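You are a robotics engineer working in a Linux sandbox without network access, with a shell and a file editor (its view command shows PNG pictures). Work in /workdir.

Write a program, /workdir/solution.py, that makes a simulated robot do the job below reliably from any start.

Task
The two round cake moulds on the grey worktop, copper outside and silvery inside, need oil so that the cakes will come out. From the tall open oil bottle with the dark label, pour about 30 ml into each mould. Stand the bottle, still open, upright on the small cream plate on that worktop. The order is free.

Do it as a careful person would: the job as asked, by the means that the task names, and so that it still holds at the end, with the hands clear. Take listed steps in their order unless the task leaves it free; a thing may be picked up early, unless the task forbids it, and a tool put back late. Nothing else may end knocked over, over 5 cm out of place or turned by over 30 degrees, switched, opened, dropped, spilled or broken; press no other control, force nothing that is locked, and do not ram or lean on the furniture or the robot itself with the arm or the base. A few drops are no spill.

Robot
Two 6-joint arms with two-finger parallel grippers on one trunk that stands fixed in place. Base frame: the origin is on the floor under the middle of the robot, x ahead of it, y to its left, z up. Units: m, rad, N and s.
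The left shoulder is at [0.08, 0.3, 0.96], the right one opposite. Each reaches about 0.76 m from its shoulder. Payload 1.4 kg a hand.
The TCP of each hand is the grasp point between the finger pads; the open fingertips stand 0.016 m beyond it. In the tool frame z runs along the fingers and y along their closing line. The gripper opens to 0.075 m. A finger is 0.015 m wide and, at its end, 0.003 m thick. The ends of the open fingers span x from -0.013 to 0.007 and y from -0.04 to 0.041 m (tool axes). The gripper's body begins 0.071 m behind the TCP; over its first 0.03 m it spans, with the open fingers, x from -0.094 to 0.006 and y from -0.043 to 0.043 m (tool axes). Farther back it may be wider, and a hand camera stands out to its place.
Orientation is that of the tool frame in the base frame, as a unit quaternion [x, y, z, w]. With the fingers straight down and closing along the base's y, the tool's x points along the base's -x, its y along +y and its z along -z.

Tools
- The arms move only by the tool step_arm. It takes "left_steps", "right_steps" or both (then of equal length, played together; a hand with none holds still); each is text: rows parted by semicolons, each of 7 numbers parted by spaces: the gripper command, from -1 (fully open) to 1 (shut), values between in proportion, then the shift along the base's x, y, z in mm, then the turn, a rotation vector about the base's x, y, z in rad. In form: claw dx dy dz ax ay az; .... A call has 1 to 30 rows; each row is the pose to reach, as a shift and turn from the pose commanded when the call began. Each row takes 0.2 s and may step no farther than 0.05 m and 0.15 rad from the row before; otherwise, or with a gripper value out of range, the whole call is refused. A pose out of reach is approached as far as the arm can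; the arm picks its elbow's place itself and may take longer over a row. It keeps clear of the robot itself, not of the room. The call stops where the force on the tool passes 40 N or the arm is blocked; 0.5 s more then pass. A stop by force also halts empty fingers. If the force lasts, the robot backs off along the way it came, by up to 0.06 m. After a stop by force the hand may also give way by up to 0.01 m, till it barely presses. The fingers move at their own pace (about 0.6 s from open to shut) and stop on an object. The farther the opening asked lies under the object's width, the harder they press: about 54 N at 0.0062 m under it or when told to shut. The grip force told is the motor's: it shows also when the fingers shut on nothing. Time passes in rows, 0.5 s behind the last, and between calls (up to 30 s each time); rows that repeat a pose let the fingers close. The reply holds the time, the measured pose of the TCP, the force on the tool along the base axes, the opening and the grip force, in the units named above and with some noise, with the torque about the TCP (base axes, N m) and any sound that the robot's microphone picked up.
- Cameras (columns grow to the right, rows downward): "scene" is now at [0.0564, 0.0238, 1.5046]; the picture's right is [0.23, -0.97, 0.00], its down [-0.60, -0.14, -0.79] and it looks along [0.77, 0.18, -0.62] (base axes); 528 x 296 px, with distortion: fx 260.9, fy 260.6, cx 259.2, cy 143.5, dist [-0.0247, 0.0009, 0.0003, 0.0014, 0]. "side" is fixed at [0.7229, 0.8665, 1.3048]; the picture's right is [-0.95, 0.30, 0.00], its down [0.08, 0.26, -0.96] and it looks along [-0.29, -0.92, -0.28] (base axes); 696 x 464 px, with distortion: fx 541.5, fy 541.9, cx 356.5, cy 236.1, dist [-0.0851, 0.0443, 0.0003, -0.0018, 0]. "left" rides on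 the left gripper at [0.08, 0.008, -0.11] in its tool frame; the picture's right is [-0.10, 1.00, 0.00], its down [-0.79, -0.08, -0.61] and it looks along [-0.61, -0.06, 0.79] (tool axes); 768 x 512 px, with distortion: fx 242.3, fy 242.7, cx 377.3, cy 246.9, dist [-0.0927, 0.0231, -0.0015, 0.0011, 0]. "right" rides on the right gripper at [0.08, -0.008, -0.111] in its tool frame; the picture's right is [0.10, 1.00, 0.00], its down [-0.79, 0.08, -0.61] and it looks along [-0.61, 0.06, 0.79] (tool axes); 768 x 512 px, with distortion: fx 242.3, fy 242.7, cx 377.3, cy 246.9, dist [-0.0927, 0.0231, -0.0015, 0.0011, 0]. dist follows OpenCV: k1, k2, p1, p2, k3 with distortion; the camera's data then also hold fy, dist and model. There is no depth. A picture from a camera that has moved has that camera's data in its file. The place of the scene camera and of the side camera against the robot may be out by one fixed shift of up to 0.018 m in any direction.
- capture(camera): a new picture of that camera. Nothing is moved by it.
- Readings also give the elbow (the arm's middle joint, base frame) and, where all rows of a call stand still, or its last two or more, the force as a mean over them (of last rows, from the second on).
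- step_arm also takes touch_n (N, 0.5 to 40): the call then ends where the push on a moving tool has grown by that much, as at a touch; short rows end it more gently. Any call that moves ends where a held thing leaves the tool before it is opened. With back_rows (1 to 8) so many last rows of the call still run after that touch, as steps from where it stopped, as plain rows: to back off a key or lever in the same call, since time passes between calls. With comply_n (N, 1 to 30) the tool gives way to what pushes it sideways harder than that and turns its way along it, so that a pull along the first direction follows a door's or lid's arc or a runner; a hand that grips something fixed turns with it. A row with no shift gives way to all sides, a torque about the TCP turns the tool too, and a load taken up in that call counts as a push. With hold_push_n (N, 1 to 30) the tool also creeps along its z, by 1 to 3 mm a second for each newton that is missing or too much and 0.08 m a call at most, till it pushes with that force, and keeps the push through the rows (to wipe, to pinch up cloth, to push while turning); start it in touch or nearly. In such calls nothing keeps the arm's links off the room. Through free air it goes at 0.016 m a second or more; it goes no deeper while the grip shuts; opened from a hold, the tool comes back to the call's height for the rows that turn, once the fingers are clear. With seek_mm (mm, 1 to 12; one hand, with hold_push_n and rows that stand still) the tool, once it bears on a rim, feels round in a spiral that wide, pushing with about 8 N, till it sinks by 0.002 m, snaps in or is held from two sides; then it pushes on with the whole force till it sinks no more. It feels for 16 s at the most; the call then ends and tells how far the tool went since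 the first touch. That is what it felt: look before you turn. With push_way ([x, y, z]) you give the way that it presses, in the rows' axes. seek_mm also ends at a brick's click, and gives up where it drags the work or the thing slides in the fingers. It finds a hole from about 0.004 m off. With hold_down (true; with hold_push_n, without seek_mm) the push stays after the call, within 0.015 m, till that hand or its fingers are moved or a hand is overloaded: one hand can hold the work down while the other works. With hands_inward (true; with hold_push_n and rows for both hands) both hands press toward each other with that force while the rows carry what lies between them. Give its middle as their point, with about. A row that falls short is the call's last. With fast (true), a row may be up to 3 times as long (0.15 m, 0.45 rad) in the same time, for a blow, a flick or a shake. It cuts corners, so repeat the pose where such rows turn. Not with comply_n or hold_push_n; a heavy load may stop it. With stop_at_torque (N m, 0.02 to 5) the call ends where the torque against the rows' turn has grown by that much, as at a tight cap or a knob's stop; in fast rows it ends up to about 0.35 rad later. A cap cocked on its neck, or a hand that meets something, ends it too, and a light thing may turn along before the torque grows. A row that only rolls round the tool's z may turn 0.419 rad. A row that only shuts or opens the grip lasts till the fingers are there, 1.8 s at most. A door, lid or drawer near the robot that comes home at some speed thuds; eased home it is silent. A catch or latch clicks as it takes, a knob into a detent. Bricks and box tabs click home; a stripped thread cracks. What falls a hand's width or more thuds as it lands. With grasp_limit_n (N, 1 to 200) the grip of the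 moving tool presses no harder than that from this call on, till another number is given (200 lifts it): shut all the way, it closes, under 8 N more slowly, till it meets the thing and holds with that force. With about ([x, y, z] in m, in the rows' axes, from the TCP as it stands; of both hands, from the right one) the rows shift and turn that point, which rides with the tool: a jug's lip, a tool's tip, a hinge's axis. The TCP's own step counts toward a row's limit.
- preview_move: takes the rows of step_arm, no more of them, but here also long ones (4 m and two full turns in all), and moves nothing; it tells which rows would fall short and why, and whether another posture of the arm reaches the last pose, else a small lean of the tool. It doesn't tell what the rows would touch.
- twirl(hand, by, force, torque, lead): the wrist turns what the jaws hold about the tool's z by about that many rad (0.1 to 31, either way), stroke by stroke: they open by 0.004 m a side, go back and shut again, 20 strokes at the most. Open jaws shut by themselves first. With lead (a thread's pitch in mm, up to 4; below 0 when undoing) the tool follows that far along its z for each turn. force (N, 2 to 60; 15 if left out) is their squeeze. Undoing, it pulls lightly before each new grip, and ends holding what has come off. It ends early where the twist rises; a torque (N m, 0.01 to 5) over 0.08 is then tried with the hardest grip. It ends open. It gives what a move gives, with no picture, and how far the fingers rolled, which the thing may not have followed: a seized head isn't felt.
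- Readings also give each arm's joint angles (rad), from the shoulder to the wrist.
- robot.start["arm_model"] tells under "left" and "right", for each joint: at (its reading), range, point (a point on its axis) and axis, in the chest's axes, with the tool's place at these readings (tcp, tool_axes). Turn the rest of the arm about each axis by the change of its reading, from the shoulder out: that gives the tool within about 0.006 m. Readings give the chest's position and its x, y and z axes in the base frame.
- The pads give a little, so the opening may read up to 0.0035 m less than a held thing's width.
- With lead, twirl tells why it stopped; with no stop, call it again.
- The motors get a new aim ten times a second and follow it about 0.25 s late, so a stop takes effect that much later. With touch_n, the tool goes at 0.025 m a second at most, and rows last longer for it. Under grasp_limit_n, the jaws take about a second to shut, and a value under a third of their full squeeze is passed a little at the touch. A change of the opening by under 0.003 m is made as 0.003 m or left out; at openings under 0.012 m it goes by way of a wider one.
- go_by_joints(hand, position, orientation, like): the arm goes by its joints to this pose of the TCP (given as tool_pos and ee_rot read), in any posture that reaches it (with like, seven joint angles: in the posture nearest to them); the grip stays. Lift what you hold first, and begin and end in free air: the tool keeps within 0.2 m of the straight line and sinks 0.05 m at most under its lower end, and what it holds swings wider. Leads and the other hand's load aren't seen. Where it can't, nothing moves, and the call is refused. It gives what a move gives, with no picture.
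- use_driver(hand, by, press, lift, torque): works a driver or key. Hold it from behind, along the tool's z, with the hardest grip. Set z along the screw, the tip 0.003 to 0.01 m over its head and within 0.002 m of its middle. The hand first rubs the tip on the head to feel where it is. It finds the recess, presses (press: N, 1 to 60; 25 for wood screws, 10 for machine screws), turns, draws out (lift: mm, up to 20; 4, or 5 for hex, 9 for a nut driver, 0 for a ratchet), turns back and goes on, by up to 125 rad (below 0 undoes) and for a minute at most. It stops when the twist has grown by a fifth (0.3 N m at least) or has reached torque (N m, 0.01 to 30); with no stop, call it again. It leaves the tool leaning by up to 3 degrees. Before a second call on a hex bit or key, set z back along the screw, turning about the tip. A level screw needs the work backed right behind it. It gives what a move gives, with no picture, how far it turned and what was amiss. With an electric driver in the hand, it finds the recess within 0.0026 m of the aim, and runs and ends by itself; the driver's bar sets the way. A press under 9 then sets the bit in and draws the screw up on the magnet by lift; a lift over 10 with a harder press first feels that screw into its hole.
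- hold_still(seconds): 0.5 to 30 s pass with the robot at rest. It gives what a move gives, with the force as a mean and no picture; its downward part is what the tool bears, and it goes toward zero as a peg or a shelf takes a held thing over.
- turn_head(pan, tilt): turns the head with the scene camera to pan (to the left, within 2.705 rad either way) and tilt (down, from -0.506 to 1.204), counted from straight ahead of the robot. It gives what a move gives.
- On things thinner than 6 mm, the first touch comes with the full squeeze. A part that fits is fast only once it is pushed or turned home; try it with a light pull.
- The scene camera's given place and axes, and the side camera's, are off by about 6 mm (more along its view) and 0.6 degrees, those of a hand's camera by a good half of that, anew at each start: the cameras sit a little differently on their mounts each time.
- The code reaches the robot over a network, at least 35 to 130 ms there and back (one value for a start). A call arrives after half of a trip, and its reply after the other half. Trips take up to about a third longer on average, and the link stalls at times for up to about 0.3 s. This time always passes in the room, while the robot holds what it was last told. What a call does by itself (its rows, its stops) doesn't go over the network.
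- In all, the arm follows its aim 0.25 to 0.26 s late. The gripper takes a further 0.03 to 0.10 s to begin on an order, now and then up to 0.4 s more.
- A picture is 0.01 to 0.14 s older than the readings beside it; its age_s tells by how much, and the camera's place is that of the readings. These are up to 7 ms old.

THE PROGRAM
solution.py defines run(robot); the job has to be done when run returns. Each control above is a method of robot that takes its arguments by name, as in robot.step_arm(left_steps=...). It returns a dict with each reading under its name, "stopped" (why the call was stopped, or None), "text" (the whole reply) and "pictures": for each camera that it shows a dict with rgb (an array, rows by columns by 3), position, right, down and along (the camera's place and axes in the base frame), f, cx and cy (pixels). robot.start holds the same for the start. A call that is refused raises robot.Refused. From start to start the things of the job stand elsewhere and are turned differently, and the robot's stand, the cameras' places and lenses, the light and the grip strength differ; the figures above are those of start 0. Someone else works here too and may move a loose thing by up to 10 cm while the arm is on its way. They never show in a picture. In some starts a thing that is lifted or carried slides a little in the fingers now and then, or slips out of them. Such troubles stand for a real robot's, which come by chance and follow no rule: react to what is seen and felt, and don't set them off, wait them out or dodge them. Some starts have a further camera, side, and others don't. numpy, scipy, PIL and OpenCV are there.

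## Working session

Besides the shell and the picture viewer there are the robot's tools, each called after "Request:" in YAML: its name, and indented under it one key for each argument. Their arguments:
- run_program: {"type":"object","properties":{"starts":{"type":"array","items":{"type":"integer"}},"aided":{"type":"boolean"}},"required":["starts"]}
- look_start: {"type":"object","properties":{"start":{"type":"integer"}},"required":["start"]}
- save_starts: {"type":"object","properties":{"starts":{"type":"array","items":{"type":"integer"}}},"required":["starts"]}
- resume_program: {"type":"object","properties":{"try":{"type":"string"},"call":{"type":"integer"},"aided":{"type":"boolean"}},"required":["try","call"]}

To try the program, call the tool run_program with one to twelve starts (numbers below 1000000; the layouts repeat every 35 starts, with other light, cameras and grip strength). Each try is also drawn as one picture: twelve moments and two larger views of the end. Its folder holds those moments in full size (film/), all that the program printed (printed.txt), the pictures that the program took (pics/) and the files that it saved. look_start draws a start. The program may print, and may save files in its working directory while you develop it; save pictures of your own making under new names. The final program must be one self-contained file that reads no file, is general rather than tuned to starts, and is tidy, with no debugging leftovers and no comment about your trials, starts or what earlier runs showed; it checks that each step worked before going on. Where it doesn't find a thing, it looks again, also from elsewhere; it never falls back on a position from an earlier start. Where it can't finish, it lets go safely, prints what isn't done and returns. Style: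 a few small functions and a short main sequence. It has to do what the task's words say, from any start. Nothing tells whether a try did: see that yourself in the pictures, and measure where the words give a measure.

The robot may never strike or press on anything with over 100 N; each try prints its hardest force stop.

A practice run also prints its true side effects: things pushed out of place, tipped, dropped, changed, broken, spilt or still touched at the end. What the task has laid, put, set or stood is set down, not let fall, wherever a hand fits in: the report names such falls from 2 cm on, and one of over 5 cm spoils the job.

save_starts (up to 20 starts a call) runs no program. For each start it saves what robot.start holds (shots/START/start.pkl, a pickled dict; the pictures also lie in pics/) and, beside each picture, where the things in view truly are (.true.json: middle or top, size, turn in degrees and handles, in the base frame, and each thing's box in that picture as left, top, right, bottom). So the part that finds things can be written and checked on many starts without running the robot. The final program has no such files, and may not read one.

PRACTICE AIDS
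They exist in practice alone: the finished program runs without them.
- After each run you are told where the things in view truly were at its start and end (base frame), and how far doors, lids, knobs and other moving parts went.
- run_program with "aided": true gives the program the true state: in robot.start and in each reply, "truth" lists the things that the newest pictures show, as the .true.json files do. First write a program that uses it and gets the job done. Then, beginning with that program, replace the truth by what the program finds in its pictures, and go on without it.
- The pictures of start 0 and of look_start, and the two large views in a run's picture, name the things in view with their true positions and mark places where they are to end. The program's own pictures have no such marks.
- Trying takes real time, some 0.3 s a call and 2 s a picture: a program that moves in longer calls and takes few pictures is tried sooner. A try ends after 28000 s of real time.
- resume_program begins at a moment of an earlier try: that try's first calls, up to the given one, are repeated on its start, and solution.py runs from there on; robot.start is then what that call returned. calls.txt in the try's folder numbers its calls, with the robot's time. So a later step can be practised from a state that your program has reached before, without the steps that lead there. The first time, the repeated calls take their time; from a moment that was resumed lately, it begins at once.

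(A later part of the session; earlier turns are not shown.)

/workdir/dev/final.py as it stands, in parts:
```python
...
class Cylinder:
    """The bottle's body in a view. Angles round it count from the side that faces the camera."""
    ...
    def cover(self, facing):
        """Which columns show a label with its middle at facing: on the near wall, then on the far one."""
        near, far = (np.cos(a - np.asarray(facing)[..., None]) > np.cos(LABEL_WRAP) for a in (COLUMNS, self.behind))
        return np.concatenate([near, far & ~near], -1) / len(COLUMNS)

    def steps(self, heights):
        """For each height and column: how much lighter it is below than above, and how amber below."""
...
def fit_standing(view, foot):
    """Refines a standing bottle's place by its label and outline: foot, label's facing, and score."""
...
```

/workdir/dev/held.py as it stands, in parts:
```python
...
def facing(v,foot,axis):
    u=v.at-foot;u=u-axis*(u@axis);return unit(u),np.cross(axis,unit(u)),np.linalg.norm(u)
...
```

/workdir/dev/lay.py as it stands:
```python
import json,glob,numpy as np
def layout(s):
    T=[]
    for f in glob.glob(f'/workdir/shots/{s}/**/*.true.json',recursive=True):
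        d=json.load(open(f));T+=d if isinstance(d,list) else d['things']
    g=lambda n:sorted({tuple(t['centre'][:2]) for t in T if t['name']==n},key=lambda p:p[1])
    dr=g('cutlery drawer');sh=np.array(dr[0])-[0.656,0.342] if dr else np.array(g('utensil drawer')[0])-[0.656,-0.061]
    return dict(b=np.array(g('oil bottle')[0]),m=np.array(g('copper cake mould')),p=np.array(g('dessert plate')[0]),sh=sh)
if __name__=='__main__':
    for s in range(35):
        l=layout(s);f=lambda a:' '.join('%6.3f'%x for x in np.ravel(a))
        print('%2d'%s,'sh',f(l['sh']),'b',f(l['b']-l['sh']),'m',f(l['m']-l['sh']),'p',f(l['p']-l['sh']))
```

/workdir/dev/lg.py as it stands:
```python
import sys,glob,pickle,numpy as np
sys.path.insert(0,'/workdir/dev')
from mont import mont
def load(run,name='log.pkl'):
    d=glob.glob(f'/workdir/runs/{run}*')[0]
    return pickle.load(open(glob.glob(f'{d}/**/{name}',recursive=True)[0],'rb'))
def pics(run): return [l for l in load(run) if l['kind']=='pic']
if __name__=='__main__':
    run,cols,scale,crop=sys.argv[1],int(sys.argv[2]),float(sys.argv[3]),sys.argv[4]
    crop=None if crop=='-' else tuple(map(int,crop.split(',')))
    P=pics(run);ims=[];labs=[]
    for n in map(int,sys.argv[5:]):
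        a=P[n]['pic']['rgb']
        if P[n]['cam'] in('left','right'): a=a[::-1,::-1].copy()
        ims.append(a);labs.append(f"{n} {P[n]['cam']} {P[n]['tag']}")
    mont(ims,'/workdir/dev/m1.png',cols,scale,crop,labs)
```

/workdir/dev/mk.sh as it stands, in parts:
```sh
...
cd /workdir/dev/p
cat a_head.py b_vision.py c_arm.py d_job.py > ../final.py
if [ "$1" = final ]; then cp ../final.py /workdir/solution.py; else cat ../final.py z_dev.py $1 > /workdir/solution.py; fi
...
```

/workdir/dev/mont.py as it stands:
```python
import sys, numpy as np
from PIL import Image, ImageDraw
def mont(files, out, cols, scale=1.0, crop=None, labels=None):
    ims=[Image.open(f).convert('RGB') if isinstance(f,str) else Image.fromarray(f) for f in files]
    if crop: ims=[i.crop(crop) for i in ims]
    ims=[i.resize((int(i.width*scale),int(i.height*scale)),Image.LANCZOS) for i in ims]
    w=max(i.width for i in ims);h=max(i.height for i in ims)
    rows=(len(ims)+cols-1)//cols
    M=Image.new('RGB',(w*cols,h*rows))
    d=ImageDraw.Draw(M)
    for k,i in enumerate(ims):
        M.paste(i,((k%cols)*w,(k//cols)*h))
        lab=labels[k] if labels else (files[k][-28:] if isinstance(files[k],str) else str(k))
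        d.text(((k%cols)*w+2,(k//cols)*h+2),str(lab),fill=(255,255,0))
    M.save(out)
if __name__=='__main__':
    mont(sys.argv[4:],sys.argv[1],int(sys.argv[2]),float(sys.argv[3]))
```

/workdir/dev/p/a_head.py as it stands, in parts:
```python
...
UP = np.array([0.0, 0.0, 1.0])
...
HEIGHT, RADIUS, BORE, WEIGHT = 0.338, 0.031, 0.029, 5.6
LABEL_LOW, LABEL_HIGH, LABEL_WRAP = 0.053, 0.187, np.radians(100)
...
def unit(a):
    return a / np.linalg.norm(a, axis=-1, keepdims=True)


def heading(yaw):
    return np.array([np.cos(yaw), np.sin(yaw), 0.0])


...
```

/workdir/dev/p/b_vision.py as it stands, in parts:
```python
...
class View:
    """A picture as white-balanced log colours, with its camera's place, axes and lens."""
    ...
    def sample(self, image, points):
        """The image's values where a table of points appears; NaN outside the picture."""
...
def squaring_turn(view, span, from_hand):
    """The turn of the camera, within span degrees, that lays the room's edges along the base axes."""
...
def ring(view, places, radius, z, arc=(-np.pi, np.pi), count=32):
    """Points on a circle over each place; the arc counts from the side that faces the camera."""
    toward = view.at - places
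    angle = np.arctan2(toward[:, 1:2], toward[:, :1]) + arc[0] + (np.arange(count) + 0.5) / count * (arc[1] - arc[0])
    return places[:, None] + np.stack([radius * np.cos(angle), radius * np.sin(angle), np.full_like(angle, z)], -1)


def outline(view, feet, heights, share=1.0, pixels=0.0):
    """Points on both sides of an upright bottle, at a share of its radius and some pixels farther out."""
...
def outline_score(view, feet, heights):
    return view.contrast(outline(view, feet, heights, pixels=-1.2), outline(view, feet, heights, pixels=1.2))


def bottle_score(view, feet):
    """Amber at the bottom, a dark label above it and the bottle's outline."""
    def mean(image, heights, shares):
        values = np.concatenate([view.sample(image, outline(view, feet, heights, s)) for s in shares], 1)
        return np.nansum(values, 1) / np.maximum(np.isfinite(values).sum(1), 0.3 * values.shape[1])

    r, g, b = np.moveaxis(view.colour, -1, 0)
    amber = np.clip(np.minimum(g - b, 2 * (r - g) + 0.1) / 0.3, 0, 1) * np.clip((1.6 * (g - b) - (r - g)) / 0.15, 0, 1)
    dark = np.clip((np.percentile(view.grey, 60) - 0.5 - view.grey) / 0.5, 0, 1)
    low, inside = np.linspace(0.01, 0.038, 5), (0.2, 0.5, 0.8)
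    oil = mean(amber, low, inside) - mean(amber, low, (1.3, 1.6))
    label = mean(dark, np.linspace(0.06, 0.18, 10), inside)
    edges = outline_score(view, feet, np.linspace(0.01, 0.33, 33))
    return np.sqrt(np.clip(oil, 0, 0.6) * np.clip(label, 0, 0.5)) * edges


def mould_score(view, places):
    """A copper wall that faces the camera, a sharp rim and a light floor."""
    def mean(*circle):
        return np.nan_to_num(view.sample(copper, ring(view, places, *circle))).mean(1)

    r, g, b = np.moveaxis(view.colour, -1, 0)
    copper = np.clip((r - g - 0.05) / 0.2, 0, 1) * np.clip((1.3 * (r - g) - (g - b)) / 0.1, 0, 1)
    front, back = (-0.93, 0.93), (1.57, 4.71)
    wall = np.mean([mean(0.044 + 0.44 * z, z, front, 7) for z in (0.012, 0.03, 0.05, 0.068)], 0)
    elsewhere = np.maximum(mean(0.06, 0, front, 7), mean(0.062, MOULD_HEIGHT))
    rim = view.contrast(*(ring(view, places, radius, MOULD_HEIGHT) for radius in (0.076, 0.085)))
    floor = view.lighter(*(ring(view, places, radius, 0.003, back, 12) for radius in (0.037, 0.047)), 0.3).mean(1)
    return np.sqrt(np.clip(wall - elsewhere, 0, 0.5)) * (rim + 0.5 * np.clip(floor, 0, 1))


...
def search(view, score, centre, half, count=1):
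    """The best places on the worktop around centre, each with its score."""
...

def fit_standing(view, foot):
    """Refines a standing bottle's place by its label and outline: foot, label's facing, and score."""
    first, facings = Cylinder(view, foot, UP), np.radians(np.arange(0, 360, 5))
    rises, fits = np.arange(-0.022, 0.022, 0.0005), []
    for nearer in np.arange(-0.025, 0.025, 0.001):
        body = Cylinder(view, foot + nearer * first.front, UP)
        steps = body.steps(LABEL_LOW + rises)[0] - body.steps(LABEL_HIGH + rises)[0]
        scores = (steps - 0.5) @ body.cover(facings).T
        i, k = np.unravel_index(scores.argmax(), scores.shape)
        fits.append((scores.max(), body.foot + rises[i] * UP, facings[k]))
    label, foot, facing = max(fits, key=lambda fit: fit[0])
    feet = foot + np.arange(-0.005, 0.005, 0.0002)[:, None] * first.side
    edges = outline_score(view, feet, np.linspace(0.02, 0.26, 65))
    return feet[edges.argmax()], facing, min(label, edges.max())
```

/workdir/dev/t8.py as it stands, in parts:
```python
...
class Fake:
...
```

Request:
run_program:
  starts: [10,3]
  aided: true

```text
start 10: the program crashed; ended at 38 s after 20 calls; force stops 0; side effects: kitchen roll tipped; oil bottle tipped; kitchen roll was pushed out of place; red stopper was pushed out of place; picture: runs/014_start10/film.png
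truly, at the start (base frame, m): oil bottle middle [0.577, -0.032, 1.059], turned 81.0 degrees; copper cake mould middle [0.595, 0.284, 0.931], turned -5.0 degrees; copper cake mould middle [0.57, 0.1, 0.931], turned -90.0 degrees; dessert plate middle [0.561, -0.19, 0.901], turned 83.0 degrees; cutlery drawer middle [0.656, 0.292, 0.753], slid to 0.0 (shut 0.0, open 0.359); lid middle [0.5, -0.02, 0.898], turned -90.0 degrees; utensil drawer middle [0.656, -0.111, 0.753], slid to 0.0 (shut 0.0, open 0.359); lamp button middle [0.765, 0.275, 0.908], slid to -0.0 (shut 0.0, open 0.004); oven temperature dial middle [0.479, 0.65, 0.764], turned to 0.0 degrees (shut 0.0, open 260.0); tea towel middle [0.696, -0.307, 1.126], its own corners [[0.659, -0.353, 0.891], [0.601, -0.353, 0.951], [0.693, -0.303, 1.495], [0.661, -0.241, 1.111]], 8% lying open; battery table lamp middle [0.809, 0.275, 1.036], turned -90.0 degrees
truly, at the end (base frame, m): oil bottle middle [0.786, -0.013, 0.936], turned 70.0 degrees; copper cake mould middle [0.595, 0.284, 0.931], turned -5.0 degrees; copper cake mould middle [0.57, 0.1, 0.931], turned -90.0 degrees; dessert plate middle [0.561, -0.19, 0.901], turned 83.0 degrees; lid middle [0.5, -0.02, 0.898], turned -90.0 degrees; mug middle [0.856, -0.173, 0.942], turned -70.0 degrees; utensil drawer middle [0.656, -0.111, 0.753], slid to 0.0 (shut 0.0, open 0.359); kitchen roll middle [0.849, 0.154, 0.924], turned -38.0 degrees; dark tray middle [0.88, -0.14, 0.898], turned -90.0 degrees; tall glass middle [0.9, 0.1, 0.955], turned -90.0 degrees; tall glass middle [0.93, 0.025, 0.955], turned -90.0 degrees; tea towel middle [0.696, -0.307, 1.126], its own corners [[0.659, -0.353, 0.891], [0.601, -0.353, 0.951], [0.693, -0.303, 1.495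], [0.661, -0.241, 1.111]], 8% lying open; lamp button middle [0.765, 0.275, 0.908], slid to -0.0 (shut 0.0, open 0.004); battery table lamp middle [0.809, 0.275, 1.036], turned -90.0 degrees; bottle stopper middle [0.954, -0.157, 0.909], turned -160.0 degrees; oven temperature dial middle [0.479, 0.65, 0.764], turned to 0.0 degrees (shut 0.0, open 260.0)
truly, parts that move: cutlery drawer slides from 0 (shut) to 359 (open) mm: 0 at the start, 0 to 0 on the way, 0 at the end; utensil drawer slides from 0 (shut) to 359 (open) mm: 0 at the start, 0 to 0 on the way, 0 at the end; lamp button slides from 0 (shut) to 4 (open) mm: -0 at the start, -0 to -0 on the way, -0 at the end; oven temperature dial turns from 0 (shut) to 260 (open) degrees: 0 at the start, 0 to 0 on the way, 0 at the end
Traceback (most recent call last):
  File "solution.py", line 811, in run
    try: (experiment if 'experiment' in globals() else _run)(Spy(robot))
         ~~~~~~~~~~~~~~~~~~~~~~~~~~~~~~~~~~~~~~~~~~~~~~~~~~~^^^^^^^^^^^^
  File "solution.py", line 815, in experiment
    job = Job(robot); job.clear_view(); job.survey(); spot = job.bottle.copy(); job.pick_up()
                                                                                ~~~~~~~~~~~^^
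  File "solution.py", line 778, in g
    r = f(*a, **k)
  File "solution.py", line 572, in pick_up
    raise Trouble("the fingers didn't close on the bottle")
<run_path>.Trouble: the fingers didn't close on the bottle

start 3: the program ran to its end; ended at 147 s after 82 calls; force stops 0; side effects: oil bottle tipped; spilled 53 ml or g; oil bottle is still touched; something was spilt; picture: runs/014_start3/film.png
truly, at the start (base frame, m): oil bottle middle [0.63, 0.01, 1.059], turned -90.0 degrees; copper cake mould middle [0.59, 0.33, 0.931], turned -90.0 degrees; copper cake mould middle [0.57, 0.15, 0.931], turned -90.0 degrees; dessert plate middle [0.546, -0.164, 0.901], turned -121.0 degrees; lid middle [0.5, 0.03, 0.898], turned -90.0 degrees; cutlery drawer middle [0.656, 0.342, 0.753], slid to 0.0 (shut 0.0, open 0.359); utensil drawer middle [0.656, -0.061, 0.753], slid to 0.0 (shut 0.0, open 0.359); tea towel middle [0.696, -0.257, 1.126], its own corners [[0.659, -0.303, 0.891], [0.601, -0.303, 0.951], [0.693, -0.253, 1.495], [0.661, -0.191, 1.111]], 8% lying open; battery table lamp middle [0.809, 0.325, 1.036], turned -90.0 degrees; kitchen roll middle [0.75, 0.085, 1.002], turned -90.0 degrees; oven temperature dial middle [0.479, 0.7, 0.764], turned to 0.0 degrees (shut 0.0, open 260.0)
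truly, at the end (base frame, m): oil bottle middle [0.514, -0.179, 1.158], turned -119.0 degrees; copper cake mould middle [0.59, 0.33, 0.931], turned -90.0 degrees; copper cake mould middle [0.57, 0.15, 0.931], turned -90.0 degrees; dessert plate middle [0.546, -0.164, 0.901], turned -121.0 degrees; tea towel middle [0.696, -0.257, 1.126], its own corners [[0.659, -0.303, 0.891], [0.601, -0.303, 0.951], [0.693, -0.253, 1.495], [0.661, -0.191, 1.111]], 8% lying open; lid middle [0.5, 0.03, 0.898], turned -90.0 degrees; oven temperature dial middle [0.479, 0.7, 0.764], turned to 0.0 degrees (shut 0.0, open 260.0); kitchen roll middle [0.75, 0.085, 1.002], turned -90.0 degrees; mug middle [0.856, -0.123, 0.942], turned -70.0 degrees; utensil drawer middle [0.656, -0.061, 0.753], slid to 0.0 (shut 0.0, open 0.359); bottle stopper middle [0.825, 0.0, 0.909], turned -90.0 degrees
truly, parts that move: cutlery drawer slides from 0 (shut) to 359 (open) mm: 0 at the start, 0 to 0 on the way, 0 at the end; utensil drawer slides from 0 (shut) to 359 (open) mm: 0 at the start, 0 to 0 on the way, 0 at the end; oven temperature dial turns from 0 (shut) to 260 (open) degrees: 0 at the start, 0 to 0 on the way, 0 at the end
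95.46/10:121.4>107.9 95.36/10:107.9>101.5 95.45/28:101.5>84.3 96.32/4:84.3>85.6 the oil's level can't be read
total 35.8
```

```bash
cd /workdir; sed -n 7,40p runs/014_start10/trace.txt | cut -c1-170; echo; grep -v 'move r' runs/014_start3/trace.txt | sed -n '20,200p' | cut -c1-120 | awk '/refit|label|hold/{printf "%s", substr($0,9);next} /oil/{print substr($0,9);next} /look/{printf "%s %s%s ",$2,$4,$5;next}{print}'; cd dev; python lg.py 014_start10 3 0.8 - 5 6 7
```

```text
  11.8    search pic 1 bottle_score 0.633 -0.019 e[56. 13.] 0.41
  11.8    search pic 2 plate_score 0.570 -0.180 e[ 9. 10.] 0.92
  11.8    search pic 3 mould_score 0.582 0.110 e[12. 10.] 0.91 0.608 0.295 e[13. 11.] 0.88
  19.9 c9 move r 0 0.390 -0.089 1.110 err [-2.6 -0.8  0. ] [-0.2  0.2  0.3] dq [ 0.1 -0.3  0.1  0.4 -0.1 -0.1] lag  5  0.9 op 75.0
  19.9 c10 look pic 4 bias [ 0.2  0.5 -0.1]  ([0.577, -0.032, 1.059], 0, [0.89, 1.228])
  19.9    search pic 4 plate_score 0.566 -0.194 e[ 5. -4.] 0.91
  19.9    search pic 4 mould_score 0.571 0.103 e[1. 3.] 0.64
  19.9    search pic 4 mould_score 0.595 0.284 e[0. 0.] 0.58
  19.9 == pick_up
  23.3 c11 move r 0 0.420 -0.082 1.032 err [ 1.   2.1 -0.1] [ 0.1 -0.1  0.1] dq [ 0.1  0.5 -0.3 -0.3  0.   0.1] lag  7  1.2 op 75.0
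  23.3 c12 look pic 5 bias [-0.1  0.3 -0.5]  ([0.577, -0.032, 1.059], 0, [0.89, 1.228])
  23.3    standing [14.6  7.2  4.5] e [61.2  9.5] z 0.8945 phi 300 sc 0.67
  26.3 c13 move r 0 0.507 -0.056 1.026 err [ 0.  -2.   3.4] [ 0.1 -0.5 -0.1] dq [-0.2 -0.5  0.2 -0.2 -0.1 -0.2] lag  9  1.5 op 75.0
  26.3 c14 look pic 6 bias [ 0.   0.2 -0.3]  ([0.577, -0.032, 1.059], 0, [0.89, 1.228])
  26.3    standing [ 1.1 -0.3 -0.5] e [62.4  9.3] z 0.8940 phi 315 sc 0.70
  29.4 c15 move r 0 0.572 -0.040 1.019 err [ 0.2 -0.5  1.5] [-0.  -0.1 -0.1] dq [-0.  -0.1 -0.1  0.1  0.  -0.1] lag 10  1.5 op 75.0
  29.4 c16 look pic 7 bias [ 0.1  0.2 -0.2]  ([0.577, -0.032, 1.059], 0, [0.89, 1.228])
  29.4    standing [-0.  -3.2  1. ] e [62.4  6.1] z 0.8950 phi 315 sc 0.64
  32.2 c17 move r 0 0.591 -0.038 1.017 err [-1.2 -0.4 -1.7] [-0.1  0.3  0. ] dq [ 0.  -0.1  0.3  0.2 -0.   0.1] lag  9  1.1 op 75.0
  33.6 c18 move r 0 0.591 -0.038 1.017 err [0.5 1.6 1.1] [ 0.1 -0.1  0. ] dq [ 0.1  0.2 -0.3  0.   0.1  0.1] lag 10  1.4 op 75.0
  35.9 c19 move r 0 0.641 -0.025 1.017 err [ 1.5 -0.5  1.2] [ 0.2 -0.1  0. ] dq [-0.2  0.1 -0.3 -0.  -0.2  0.1] lag 12  1.6 op 75.0
  38.2 TROUBLE the fingers didn't close on the bottle

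c16 pic7   29.9    standing [-0.1  0.4 -1.5] e [ 5.3 -1.2] z 0.8885 phi 0 sc 0.91
c27 pic8   refit 0.54  label 0.0558 0.71/0.05  hold grip 118.1 z -3.6 y -0.1 pitch 8.3 roll -0.1c29 pic9   refit 0.33  label 0.0503 0.79/0.07  hold grip 120.8 z -2.6 y -0.6 pitch 7.8 roll 0.0  oil 120.5 0.17/0.06
c31 pic10   refit 0.23  label 0.0510 0.72/0.07  hold grip 122.8 z -0.0 y -1.3 pitch 4.5 roll -0.6  oil 126.0 0.27/0.08
c33 pic11   refit 0.38  label 0.0546 0.78/0.07  hold grip 121.1 z -2.4 y -0.9 pitch 7.3 roll -0.1  oil 122.3 0.13/0.05
  60.1 LEFT 121.4
c35 pic12   68.4 c38 DASH aim 95.09 got 95.46 lag 28  5.8
c40 pic13   refit 0.39  label 0.0484 0.75/0.06  hold grip 125.7 z -2.1 y -1.1 pitch 6.4 roll -0.1  oil 108.1 0.22/0.04
c42 pic14   refit 0.36  label 0.0527 0.73/0.07  hold grip 126.0 z -1.4 y -1.0 pitch 6.1 roll -0.1  oil 107.8 0.27/0.07
  74.6 LEFT 107.9
  82.9 c46 DASH aim 95.09 got 95.36 lag 28  6.0
c48 pic15   refit 0.34  label 0.0506 0.73/0.07  hold grip 128.4 z -1.4 y -1.0 pitch 6.1 roll -0.1  oil 101.2 0.23/0.04
c50 pic16   refit 0.44  label 0.0528 0.72/0.06  hold grip 128.6 z -1.3 y -1.0 pitch 5.7 roll -0.2  oil 101.7 0.28/0.06
  89.2 LEFT 101.5
 101.2 c54 DASH aim 95.09 got 95.45 lag 28  5.8
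c56 pic17   refit 0.34  label 0.0533 0.73/0.07  hold grip 128.3 z -1.7 y -1.5 pitch 6.3 roll -0.1  oil 85.6 0.21/0.09
c58 pic18   refit 0.26  label 0.0516 0.62/0.41  hold grip 129.6 z 0.1 y -1.3 pitch 3.7 roll -0.6  oil 91.2 0.18/0.14
c60 pic19   refit 0.40  label 0.0548 0.74/0.09  hold grip 127.7 z -2.6 y -1.3 pitch 6.6 roll -0.0  oil 83.0 0.18/0.04
 110.3 LEFT 84.3
 117.0 c64 DASH aim 95.89 got 96.32 lag 30  5.9
c66 pic20   refit 0.36  label 0.0527 0.74/0.07  hold grip 128.0 z -1.7 y -0.9 pitch 6.2 roll -0.1  oil 84.5 0.13/0.10
c68 pic21   refit 0.42  label 0.0519 0.67/0.15  hold grip 129.1 z -0.7 y -0.7 pitch 4.9 roll -0.4  oil 86.7 0.18/0.11
 123.3 LEFT 85.6
 131.6 c72 DASH aim 96.69 got 97.15 lag 30  6.1
c74 pic22   refit 0.30  label 0.0540 0.71/0.10  hold grip 128.0 z -2.0 y -1.0 pitch 6.6 roll -0.3  oil 90.4 0.11/0.10
c76 pic23   refit 0.30  label 0.0529 0.68/0.07  hold grip 128.1 z -1.4 y -1.2 pitch 6.3 roll 0.0  oil 74.0 0.15/0.12
c78 pic24   refit 0.36  label 0.0533 0.76/0.09  hold grip 127.8 z -3.5 y -0.7 pitch 7.1 roll 0.2  oil 98.3 0.12/0.10
c80 pic25   refit 0.41  label 0.0536 0.74/0.06  hold grip 127.1 z -5.3 y -0.2 pitch 8.6 roll 0.5  oil 103.8 0.16/0.15
c82 pic26   refit 0.28  label 0.0535 0.71/0.06  hold grip 126.5 z -5.7 y -0.1 pitch 10.0 roll 0.7  oil 66.3 0.12/0.11
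ROUBLE the oil's level can't be read
```

View /workdir/dev/m1.png

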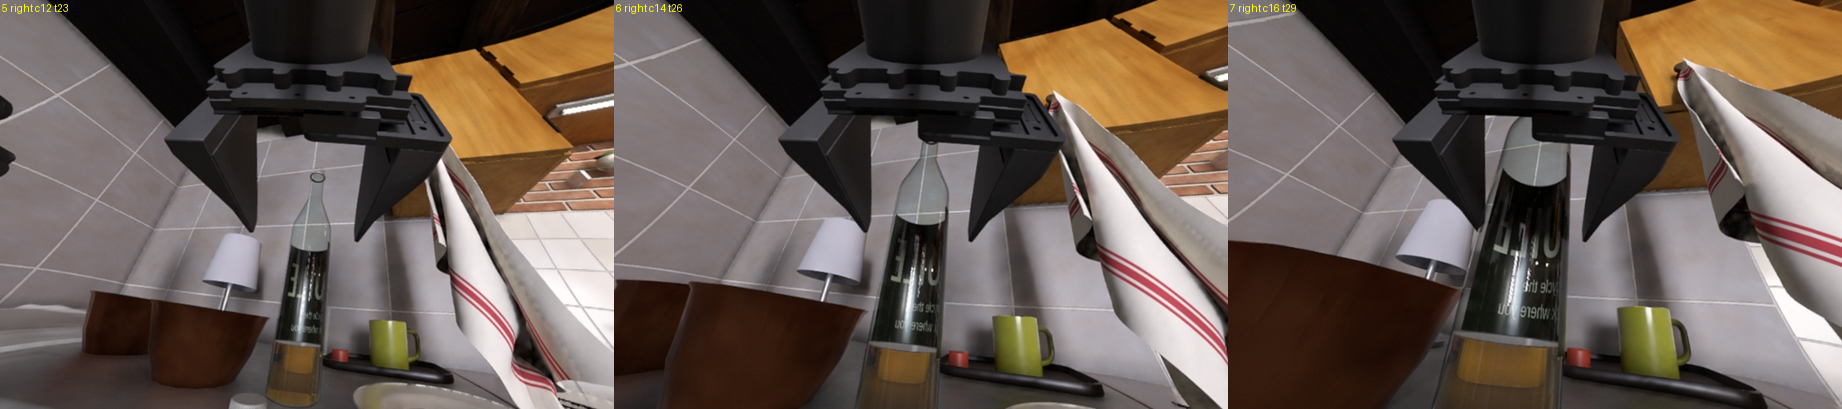

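```bash
cd /workdir/dev; python lg.py 014_start3 4 1.15 180,200,580,512 9 14 17 18 22 23 24 26
```

```text
(no output)
```

View /workdir/dev/m1.png

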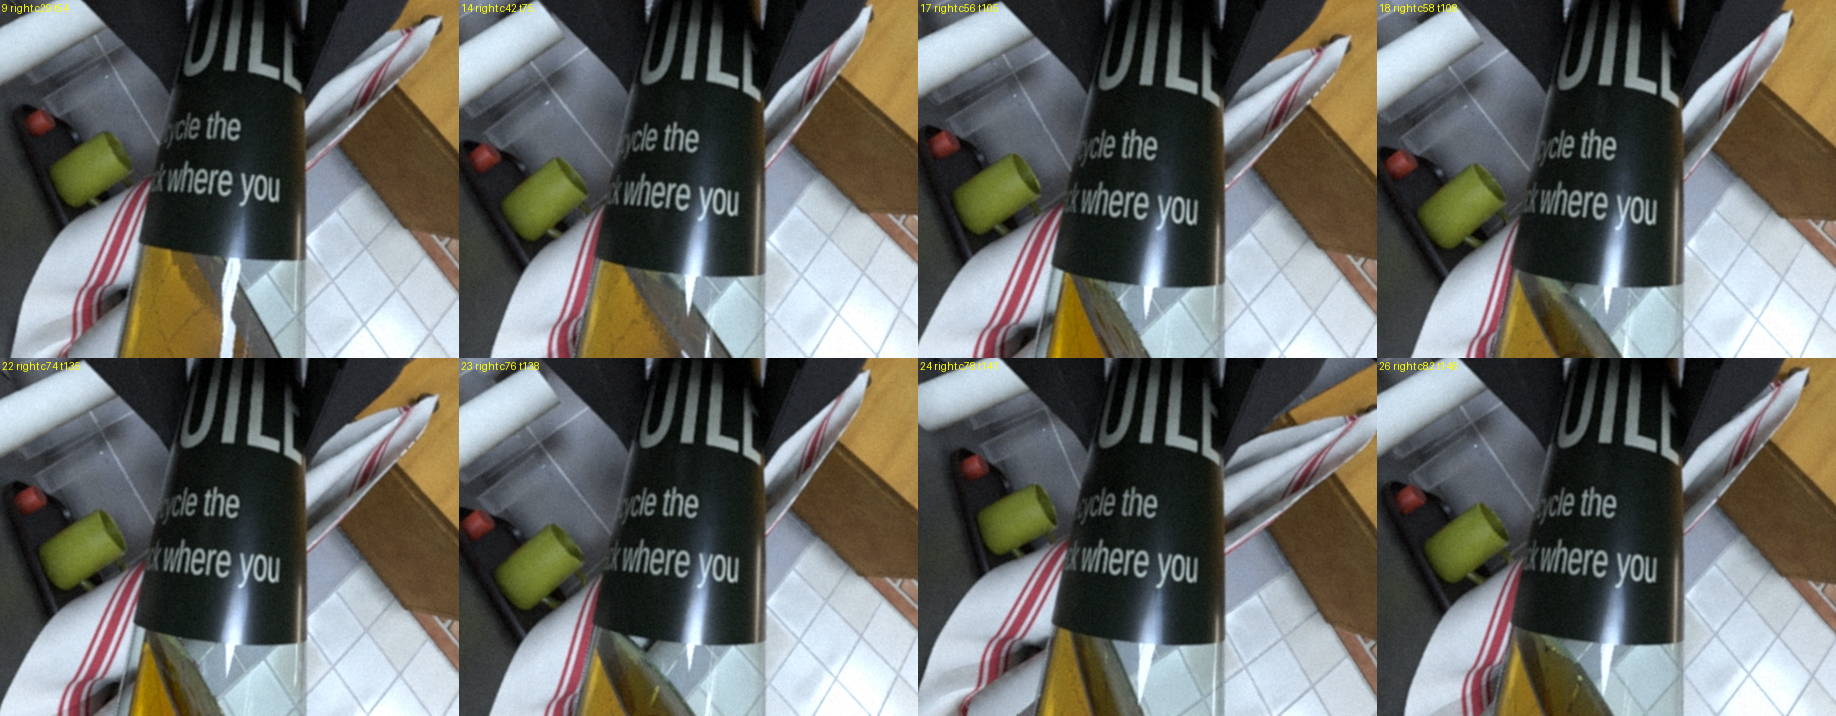

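```bash
cd /workdir/dev/p; python - <<'E'
s=open('b_vision.py').read()
old=s[s.index('def bottle_score'):s.index('def mould_score')]
new='''def bottle_score(view, feet):
    """Amber that begins at the foot, a dark label above it and the bottle's outline."""
    def mean(image, *parts):
        values = view.sample(image, np.concatenate(parts, 1))
        return np.nansum(values, 1) / np.maximum(np.isfinite(values).sum(1), 0.3 * values.shape[1])

    r, g, b = np.moveaxis(view.colour, -1, 0)
    amber = np.clip(np.minimum(g - b, 2 * (r - g) + 0.1) / 0.3, 0, 1) * np.clip((1.6 * (g - b) - (r - g)) / 0.15, 0, 1)
    dark = np.clip((np.percentile(view.grey, 60) - 0.5 - view.grey) / 0.5, 0, 1)
    front = (-1.1, 1.1)
    oil = mean(amber, *(ring(view, feet, RADIUS, z, front, 6) for z in (0.009, 0.015, 0.021)))
    oil -= mean(amber, *(ring(view, feet, RADIUS, z, front, 6) for z in (-0.005, -0.012)))
    oil -= mean(amber, *(outline(view, feet, np.array([0.01, 0.02, 0.03]), share) for share in (1.3, 1.6)))
    label = mean(dark, *(outline(view, feet, np.linspace(0.06, 0.18, 10), share) for share in (0.2, 0.5, 0.8)))
    edges = outline_score(view, feet, np.linspace(0.01, 0.33, 33))
    return np.sqrt(np.clip(oil, 0, 1) * np.clip(label, 0, 0.5)) * edges


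'''
s=s.replace(old,new)
open('b_vision.py','w').write(s)
E
cd ..; cat > t13.py <<'E'
exec(open('/workdir/dev/t8.py').read().split('for n in (8')[0])
c=np.array([0.67,0,0.89]);rows=[]
for n in range(40):
    lay=layout(n);T=np.r_[lay['b'],0.89]
    h=View(Fake(n).start['pictures']['scene']);h.axes=Rot.from_rotvec(squaring_turn(h,4,False))*h.axes
    B=search(h,bottle_score,c,(0.2,0.52),2)
    print(n,'%s %.2f/%.2f'%((B[0][0]-T)[:2].round(3)*1e3,B[0][1],B[1][1]),end=' | ')
print()
for run,n,k in [(f'006_start{n}',n,0) for n in (8,10,14,16,25,29)]+[('014_start10',10,1),('013_start10',10,1),('014_start3',3,1)]:
    lay=layout(n);T=np.r_[lay['b'],0.89]
    h=View(pics(run)[k]['pic']);h.axes=Rot.from_rotvec(squaring_turn(h,4,False))*h.axes
    B=search(h,bottle_score,c,(0.2,0.52),2);M=search(h,mould_score,np.r_[lay['m'][0],0.89],(0.04,0.04))[0][0]-np.r_[lay['m'][0],0.89]
    print(n,'%s %.2f/%.2f'%((B[0][0]-T-M)[:2].round(3)*1e3,B[0][1],B[1][1]),end=' | ')
E
python t13.py
```

```text
0 [13.  6.] 0.53/0.18 | 1 [-4. -2.] 0.49/0.14 | 2 [18.  1.] 0.46/0.16 | 3 [ 8. -8.] 0.49/0.22 | 4 [  6. -11.] 0.56/0.21 | 5 [34. 11.] 0.50/0.32 | 6 [0. 8.] 0.44/0.16 | 7 [ 6. 13.] 0.53/0.26 | 8 [ 3. 11.] 0.40/0.25 | 9 [ 4. 13.] 0.48/0.27 | 10 [11. 12.] 0.50/0.17 | 11 [-4. -6.] 0.45/0.26 | 12 [5. 9.] 0.50/0.22 | 13 [ 9. -9.] 0.45/0.22 | 14 [-1.  3.] 0.53/0.19 | 15 [ 10. -12.] 0.48/0.18 | 16 [-22.  -6.] 0.48/0.15 | 17 [12. -5.] 0.52/0.17 | 18 [12.  6.] 0.46/0.13 | 19 [12. -3.] 0.44/0.23 | 20 [ 2. -7.] 0.43/0.29 | 21 [16.  5.] 0.42/0.27 | 22 [ 16. -14.] 0.46/0.16 | 23 [ 6. 10.] 0.51/0.21 | 24 [-9.  0.] 0.48/0.18 | 25 [-10. -10.] 0.43/0.20 | 26 [15.  8.] 0.52/0.20 | 27 [ -1. -10.] 0.47/0.23 | 28 [ 9. -3.] 0.52/0.22 | 29 [ 84. -28.] 0.38/0.20 | 30 [-4.  4.] 0.48/0.17 | 31 [12. -6.] 0.52/0.18 | 32 [23.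 -1.] 0.52/0.28 | 33 [ 7. -1.] 0.42/0.14 | 34 [-1. -8.] 0.46/0.21 | 35 [ 3. -8.] 0.52/0.18 | 36 [ 9. -9.] 0.48/0.17 | 37 [ 9. -2.] 0.47/0.20 | 38 [17. -4.] 0.49/0.19 | 39 [4. 9.] 0.46/0.17 | 
8 [ 0. -1.] 0.44/0.24 | 10 [1. 0.] 0.49/0.24 | 14 [ 0. -4.] 0.51/0.17 | 16 [ 1. -0.] 0.48/0.15 | 25 [1. 2.] 0.49/0.16 | 29 [-5.  3.] 0.37/0.22 | 10 [1. 0.] 0.49/0.16 | 10 [2. 0.] 0.49/0.14 | 3 [1. 0.] 0.51/0.18 | 
```

```bash
cd /workdir/dev; cat > t14.py <<'E'
exec(open('/workdir/dev/t8.py').read().split('for n in (8')[0])
def wview(l):
    v=View(l['pic']);v.at=np.array(l['at']);v.axes=Rot.from_quat(l['axes']) if np.shape(l['axes'])==(4,) else Rot.from_matrix(l['axes']);return v
def tr(l): return np.r_[[t for t in l['truth'] if t['name']=='oil bottle'][0]['centre'][:2],0.89]
SETS=[(f'006_start{n}',1,(2,3)) for n in (8,10,14,16,25,29)]+[('014_start10',4,(5,6)),('013_start10',4,(7,22,25)),('014_start3',4,(5,7))]
if __name__=='__main__':
  for run,o,ks in SETS:
    P=pics(run);v=wview(P[o]);T=tr(P[o])
    print(run,'over',*['%s %.2f'%((p-T)[:2]*1e3,s) for p,s in search(v,bottle_score,T+[0.01,0.01,0],(0.1,0.1))])
    for k in ks:
        v=wview(P[k]);T=tr(P[k]);u=unit((T-v.at)*[1,1,0]);out=[]
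        for d in (-0.06,0,0.06):
            t=time.process_time();f,phi,sc=fit_standing(v,T+d*u);t=time.process_time()-t
            b=Cylinder(v,f,UP);lab=((b.steps(np.array([LABEL_LOW]))[0]-b.steps(np.array([LABEL_HIGH]))[0]-0.5)@b.cover(phi))[0]
            e=outline_score(v,f[None],np.r_[np.linspace(0.015,0.05,12),np.linspace(0.19,0.33,40)])[0]
            out.append('%4.0f %.2f %.2f %.2f'%((f-T)@u*1e3,sc,lab,e))
        print('   ',k,' | '.join(out),'t%.1f'%t, *['%s %.2f'%((p-T)[:2]*1e3,s) for p,s in search(v,bottle_score,T+[0.01,0.01,0],(0.1,0.1))])
E
python t14.py
```

```text
006_start8 over [9. 0.] 0.34
    2  -68 0.25 0.53 0.17 |   -6 0.63 0.62 0.79 |   82 -0.11 -0.11 0.49 t1.5 [-3.  0.] 0.34
    3  -35 0.15 -0.08 0.29 |   -6 0.38 0.59 0.68 |   80 0.20 0.25 0.55 t1.6 [112.  32.] 0.12
006_start10 over [-3.  6.] 0.26
    2  -35 0.20 0.08 0.32 |    7 0.83 1.06 0.70 |   63 0.67 0.82 0.31 t1.7 [16.  5.] 0.48
    3  -35 0.11 0.14 0.24 |    6 0.82 0.88 0.61 |   64 0.69 0.73 0.29 t1.6 [56. 11.] 0.42
006_start14 over [ 5. -3.] 0.35
    2  -62 0.25 0.26 0.32 |   -3 0.63 0.63 0.77 |   46 0.38 0.27 0.46 t1.4 [-1.  0.] 0.45
    3  -62 0.07 0.07 0.13 |   -2 0.68 0.70 0.82 |   61 0.06 -0.05 0.52 t1.6 [84. 24.] 0.43
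006_start16 over [4. 0.] 0.50
    2  -73 0.43 0.21 0.24 |  -11 0.88 0.96 0.84 |   42 0.09 0.07 0.45 t1.7 [26.  5.] 0.45
    3  -35 0.31 -0.05 0.49 |  -10 0.94 1.03 0.94 |   46 0.18 0.19 0.48 t1.4 [13.  2.] 0.44
006_start25 over [-2. -6.] 0.44
    2  -35 0.24 0.26 0.32 |   -1 0.80 0.79 0.81 |   83 0.28 0.13 0.34 t1.7 [3. 0.] 0.54
    3  -38 0.09 0.00 0.33 |    1 0.76 0.74 0.88 |   52 0.33 0.34 0.39 t1.6 [ 8. -2.] 0.49
006_start29 over [10.  6.] 0.36
    2  -35 0.33 0.34 0.29 |   13 0.79 0.81 0.58 |   69 0.59 0.60 0.31 t1.7 [-8.  1.] 0.38
    3  -54 0.15 -0.02 0.31 |   -4 0.23 0.27 0.76 |   52 0.11 0.04 0.35 t1.6 [8. 0.] 0.43
014_start10 over [12. -1.] 0.47
    5  -43 0.20 0.06 0.25 |    7 0.85 1.06 0.61 |   62 0.72 0.82 0.40 t1.8 [ 2. -2.] 0.54
    6  -35 0.15 0.16 0.32 |    4 0.85 0.93 0.67 |   62 0.70 0.77 0.32 t1.5 [22.  6.] 0.44
013_start10 over [11. -1.] 0.48
    7  -35 0.11 0.12 0.31 |    4 0.77 0.90 0.59 |   63 0.71 0.74 0.35 t1.9 [7. 0.] 0.47
    22  -51 0.43 0.38 0.26 |   -2 0.81 0.83 0.71 |   55 0.57 0.57 0.38 t1.3 [ 5. -2.] 0.51
    25  -43 0.28 0.15 0.30 |   -1 0.80 0.79 0.57 |   57 0.51 0.48 0.33 t1.4 [17.  5.] 0.49
014_start3 over [ 9. -2.] 0.48
    5  -49 0.38 0.34 0.29 |    6 0.75 0.81 0.70 |   66 0.66 0.68 0.46 t1.6 [ 5. -2.] 0.49
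    7  -55 0.16 0.05 0.31 |    4 0.76 0.92 0.83 |   36 0.24 0.06 0.57 t1.4 [ 7. -1.] 0.58
```

```bash
cd /workdir/dev/p; python - <<'E'
s=open('b_vision.py').read()
old=s[s.index('def fit_standing'):]
new='''def fit_standing(view, foot, depths):
    """Fits label and outline at these depths beyond foot: the best score, foot and label's facing."""
    first, facings, fits = Cylinder(view, foot, UP), np.radians(np.arange(0, 360, 5)), []
    rises, shifts = np.arange(-0.02, 0.02, 0.0007), np.arange(-0.006, 0.006, 0.0004)
    heights = np.r_[np.linspace(0.015, 0.05, 12), np.linspace(0.06, 0.18, 14), np.linspace(0.19, 0.3, 28)]
    for depth in depths[first.distance + depths > 0.09]:
        body = Cylinder(view, foot - depth * first.front, UP)
        steps = body.steps(LABEL_LOW + rises)[0] - body.steps(LABEL_HIGH + rises)[0]
        label = (steps - 0.5) @ body.cover(facings).T
        i, k = np.unravel_index(label.argmax(), label.shape)
        feet = body.foot + rises[i] * UP + shifts[:, None] * first.side
        edges = outline_score(view, feet, heights)
        fits.append((label.max() * edges.max(), feet[edges.argmax()], facings[k]))
    return max(fits, key=lambda fit: fit[0], default=(0, foot, 0))


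def find_standing(view, guess):
    """The same for a bottle that may stand a hand's width from guess."""
    depths = np.arange(-0.11, 0.07, 0.002)
    best = fit_standing(view, guess, depths)
    if best[0] < 0.5:
        (other, _), = search(view, bottle_score, guess, (0.1, 0.1))
        best = max(best, fit_standing(view, other, depths), key=lambda fit: fit[0])
    return fit_standing(view, best[1], np.arange(-0.004, 0.004, 0.0007))


'''
s=s.replace(old,new)
open('b_vision.py','w').write(s)
E
cd ..; cat > t15.py <<'E'
exec(open('/workdir/dev/t14.py').read().split("if __name__")[0])
rng=np.random.default_rng(0)
for run,o,ks in SETS:
    P=pics(run)
    for k in ks:
        v=wview(P[k]);T=tr(P[k]);out=[]
        for d in (0.004,0.03,0.07,0.095):
            a=rng.uniform(0,6.3);t=time.process_time();sc,f,phi=find_standing(v,T+d*heading(a));t=time.process_time()-t
            out.append('%-20s %3.0f %.2f'%(((f-T)*1e3).round(),np.degrees(phi),sc))
        print(run[-7:],k,' | '.join(out),'t%.1f'%t)
E
python t15.py
```

```text
_start8 2 [-5. -0.  9.]         40 0.49 | [-5. -0.  9.]         40 0.49 | [-5. -0.  9.]         40 0.49 | [-5. -0.  9.]         40 0.49 t2.9
_start8 3 [-6. -5.  9.]         40 0.51 | [168.  52.   1.]     295 0.25 | [-60. -42.   1.]      90 0.06 | [-6. -5. 10.]         40 0.48 t2.9
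start10 2 [5. 2. 5.]           160 0.84 | [5. 2. 5.]           160 0.84 | [5. 2. 5.]           160 0.84 | [5. 2. 5.]           160 0.84 t2.7
start10 3 [6. 1. 6.]           165 0.71 | [7. 0. 6.]           165 0.69 | [63. 14.  5.]          0 0.41 | [62. 13.  5.]          0 0.41 t2.7
start14 2 [-2. -0.  2.]         70 0.47 | [-2.  0.  2.]         70 0.47 | [-2. -0.  2.]         70 0.48 | [-2.  0.  2.]         70 0.48 t2.7
start14 3 [-1. -2.  2.]         65 0.55 | [-1. -2.  2.]         65 0.55 | [-1. -2.  2.]         65 0.55 | [-1. -2.  2.]         65 0.55 t2.4
start16 2 [-10.   1.  10.]       0 0.87 | [-10.   1.  10.]       0 0.87 | [-10.   1.  10.]       0 0.87 | [-10.   1.  10.]       0 0.87 t2.8
start16 3 [-9. -1. 10.]          0 1.01 | [-9. -1. 10.]          0 1.01 | [-9. -1. 10.]          0 1.01 | [-9. -1. 10.]          0 0.99 t2.6
start25 2 [-0. -0. -1.]        260 0.67 | [ 0. -0. -1.]        260 0.67 | [ 0. -0. -1.]        260 0.67 | [-0. -0. -1.]        260 0.66 t2.5
start25 3 [-0. -2. -2.]        260 0.69 | [ 0. -2. -2.]        260 0.69 | [ 0. -2. -2.]        260 0.70 | [ 0. -2. -2.]        260 0.70 t2.6
start29 2 [13.  2. 22.]        165 0.56 | [12.  2. 22.]        165 0.56 | [13.  2. 22.]        165 0.55 | [12.  2. 22.]        165 0.56 t3.1
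start29 3 [-7.  0. 14.]        165 0.23 | [-7.  0. 14.]        165 0.23 | [-8.  0. 14.]        165 0.22 | [-8.  0. 14.]        165 0.23 t2.3
start10 5 [ 5. -1.  5.]        160 0.79 | [ 5. -1.  5.]        160 0.79 | [ 5. -1.  5.]        160 0.78 | [ 5. -1.  5.]        160 0.79 t2.9
start10 6 [ 5. -2.  5.]        160 0.78 | [ 5. -2.  5.]        160 0.79 | [ 5. -3.  5.]        155 0.78 | [ 5. -2.  5.]        165 0.83 t2.7
start10 7 [4. 1. 5.]           160 0.70 | [3. 2. 5.]           160 0.69 | [3. 1. 5.]           160 0.70 | [3. 2. 5.]           160 0.69 t1.3
start10 22 [-1. -2.  5.]        155 0.65 | [-1. -3.  5.]        155 0.65 | [-1. -2.  5.]        155 0.65 | [-1. -3.  5.]        155 0.65 t2.8
start10 25 [-2. -1.  4.]        155 0.62 | [-2. -2.  4.]        155 0.61 | [-2. -2.  4.]        155 0.61 | [-2. -1.  4.]        155 0.60 t3.0
_start3 5 [ 7. -2. -0.]          0 0.66 | [ 7. -2. -0.]          0 0.66 | [ 6. -2. -0.]          0 0.66 | [ 7. -2. -0.]          0 0.66 t2.9
_start3 7 [ 5. -1. -2.]          0 0.84 | [ 5. -1. -2.]          0 0.83 | [ 5. -1. -2.]          0 0.83 | [ 5. -1. -2.]          0 0.83 t2.2
```

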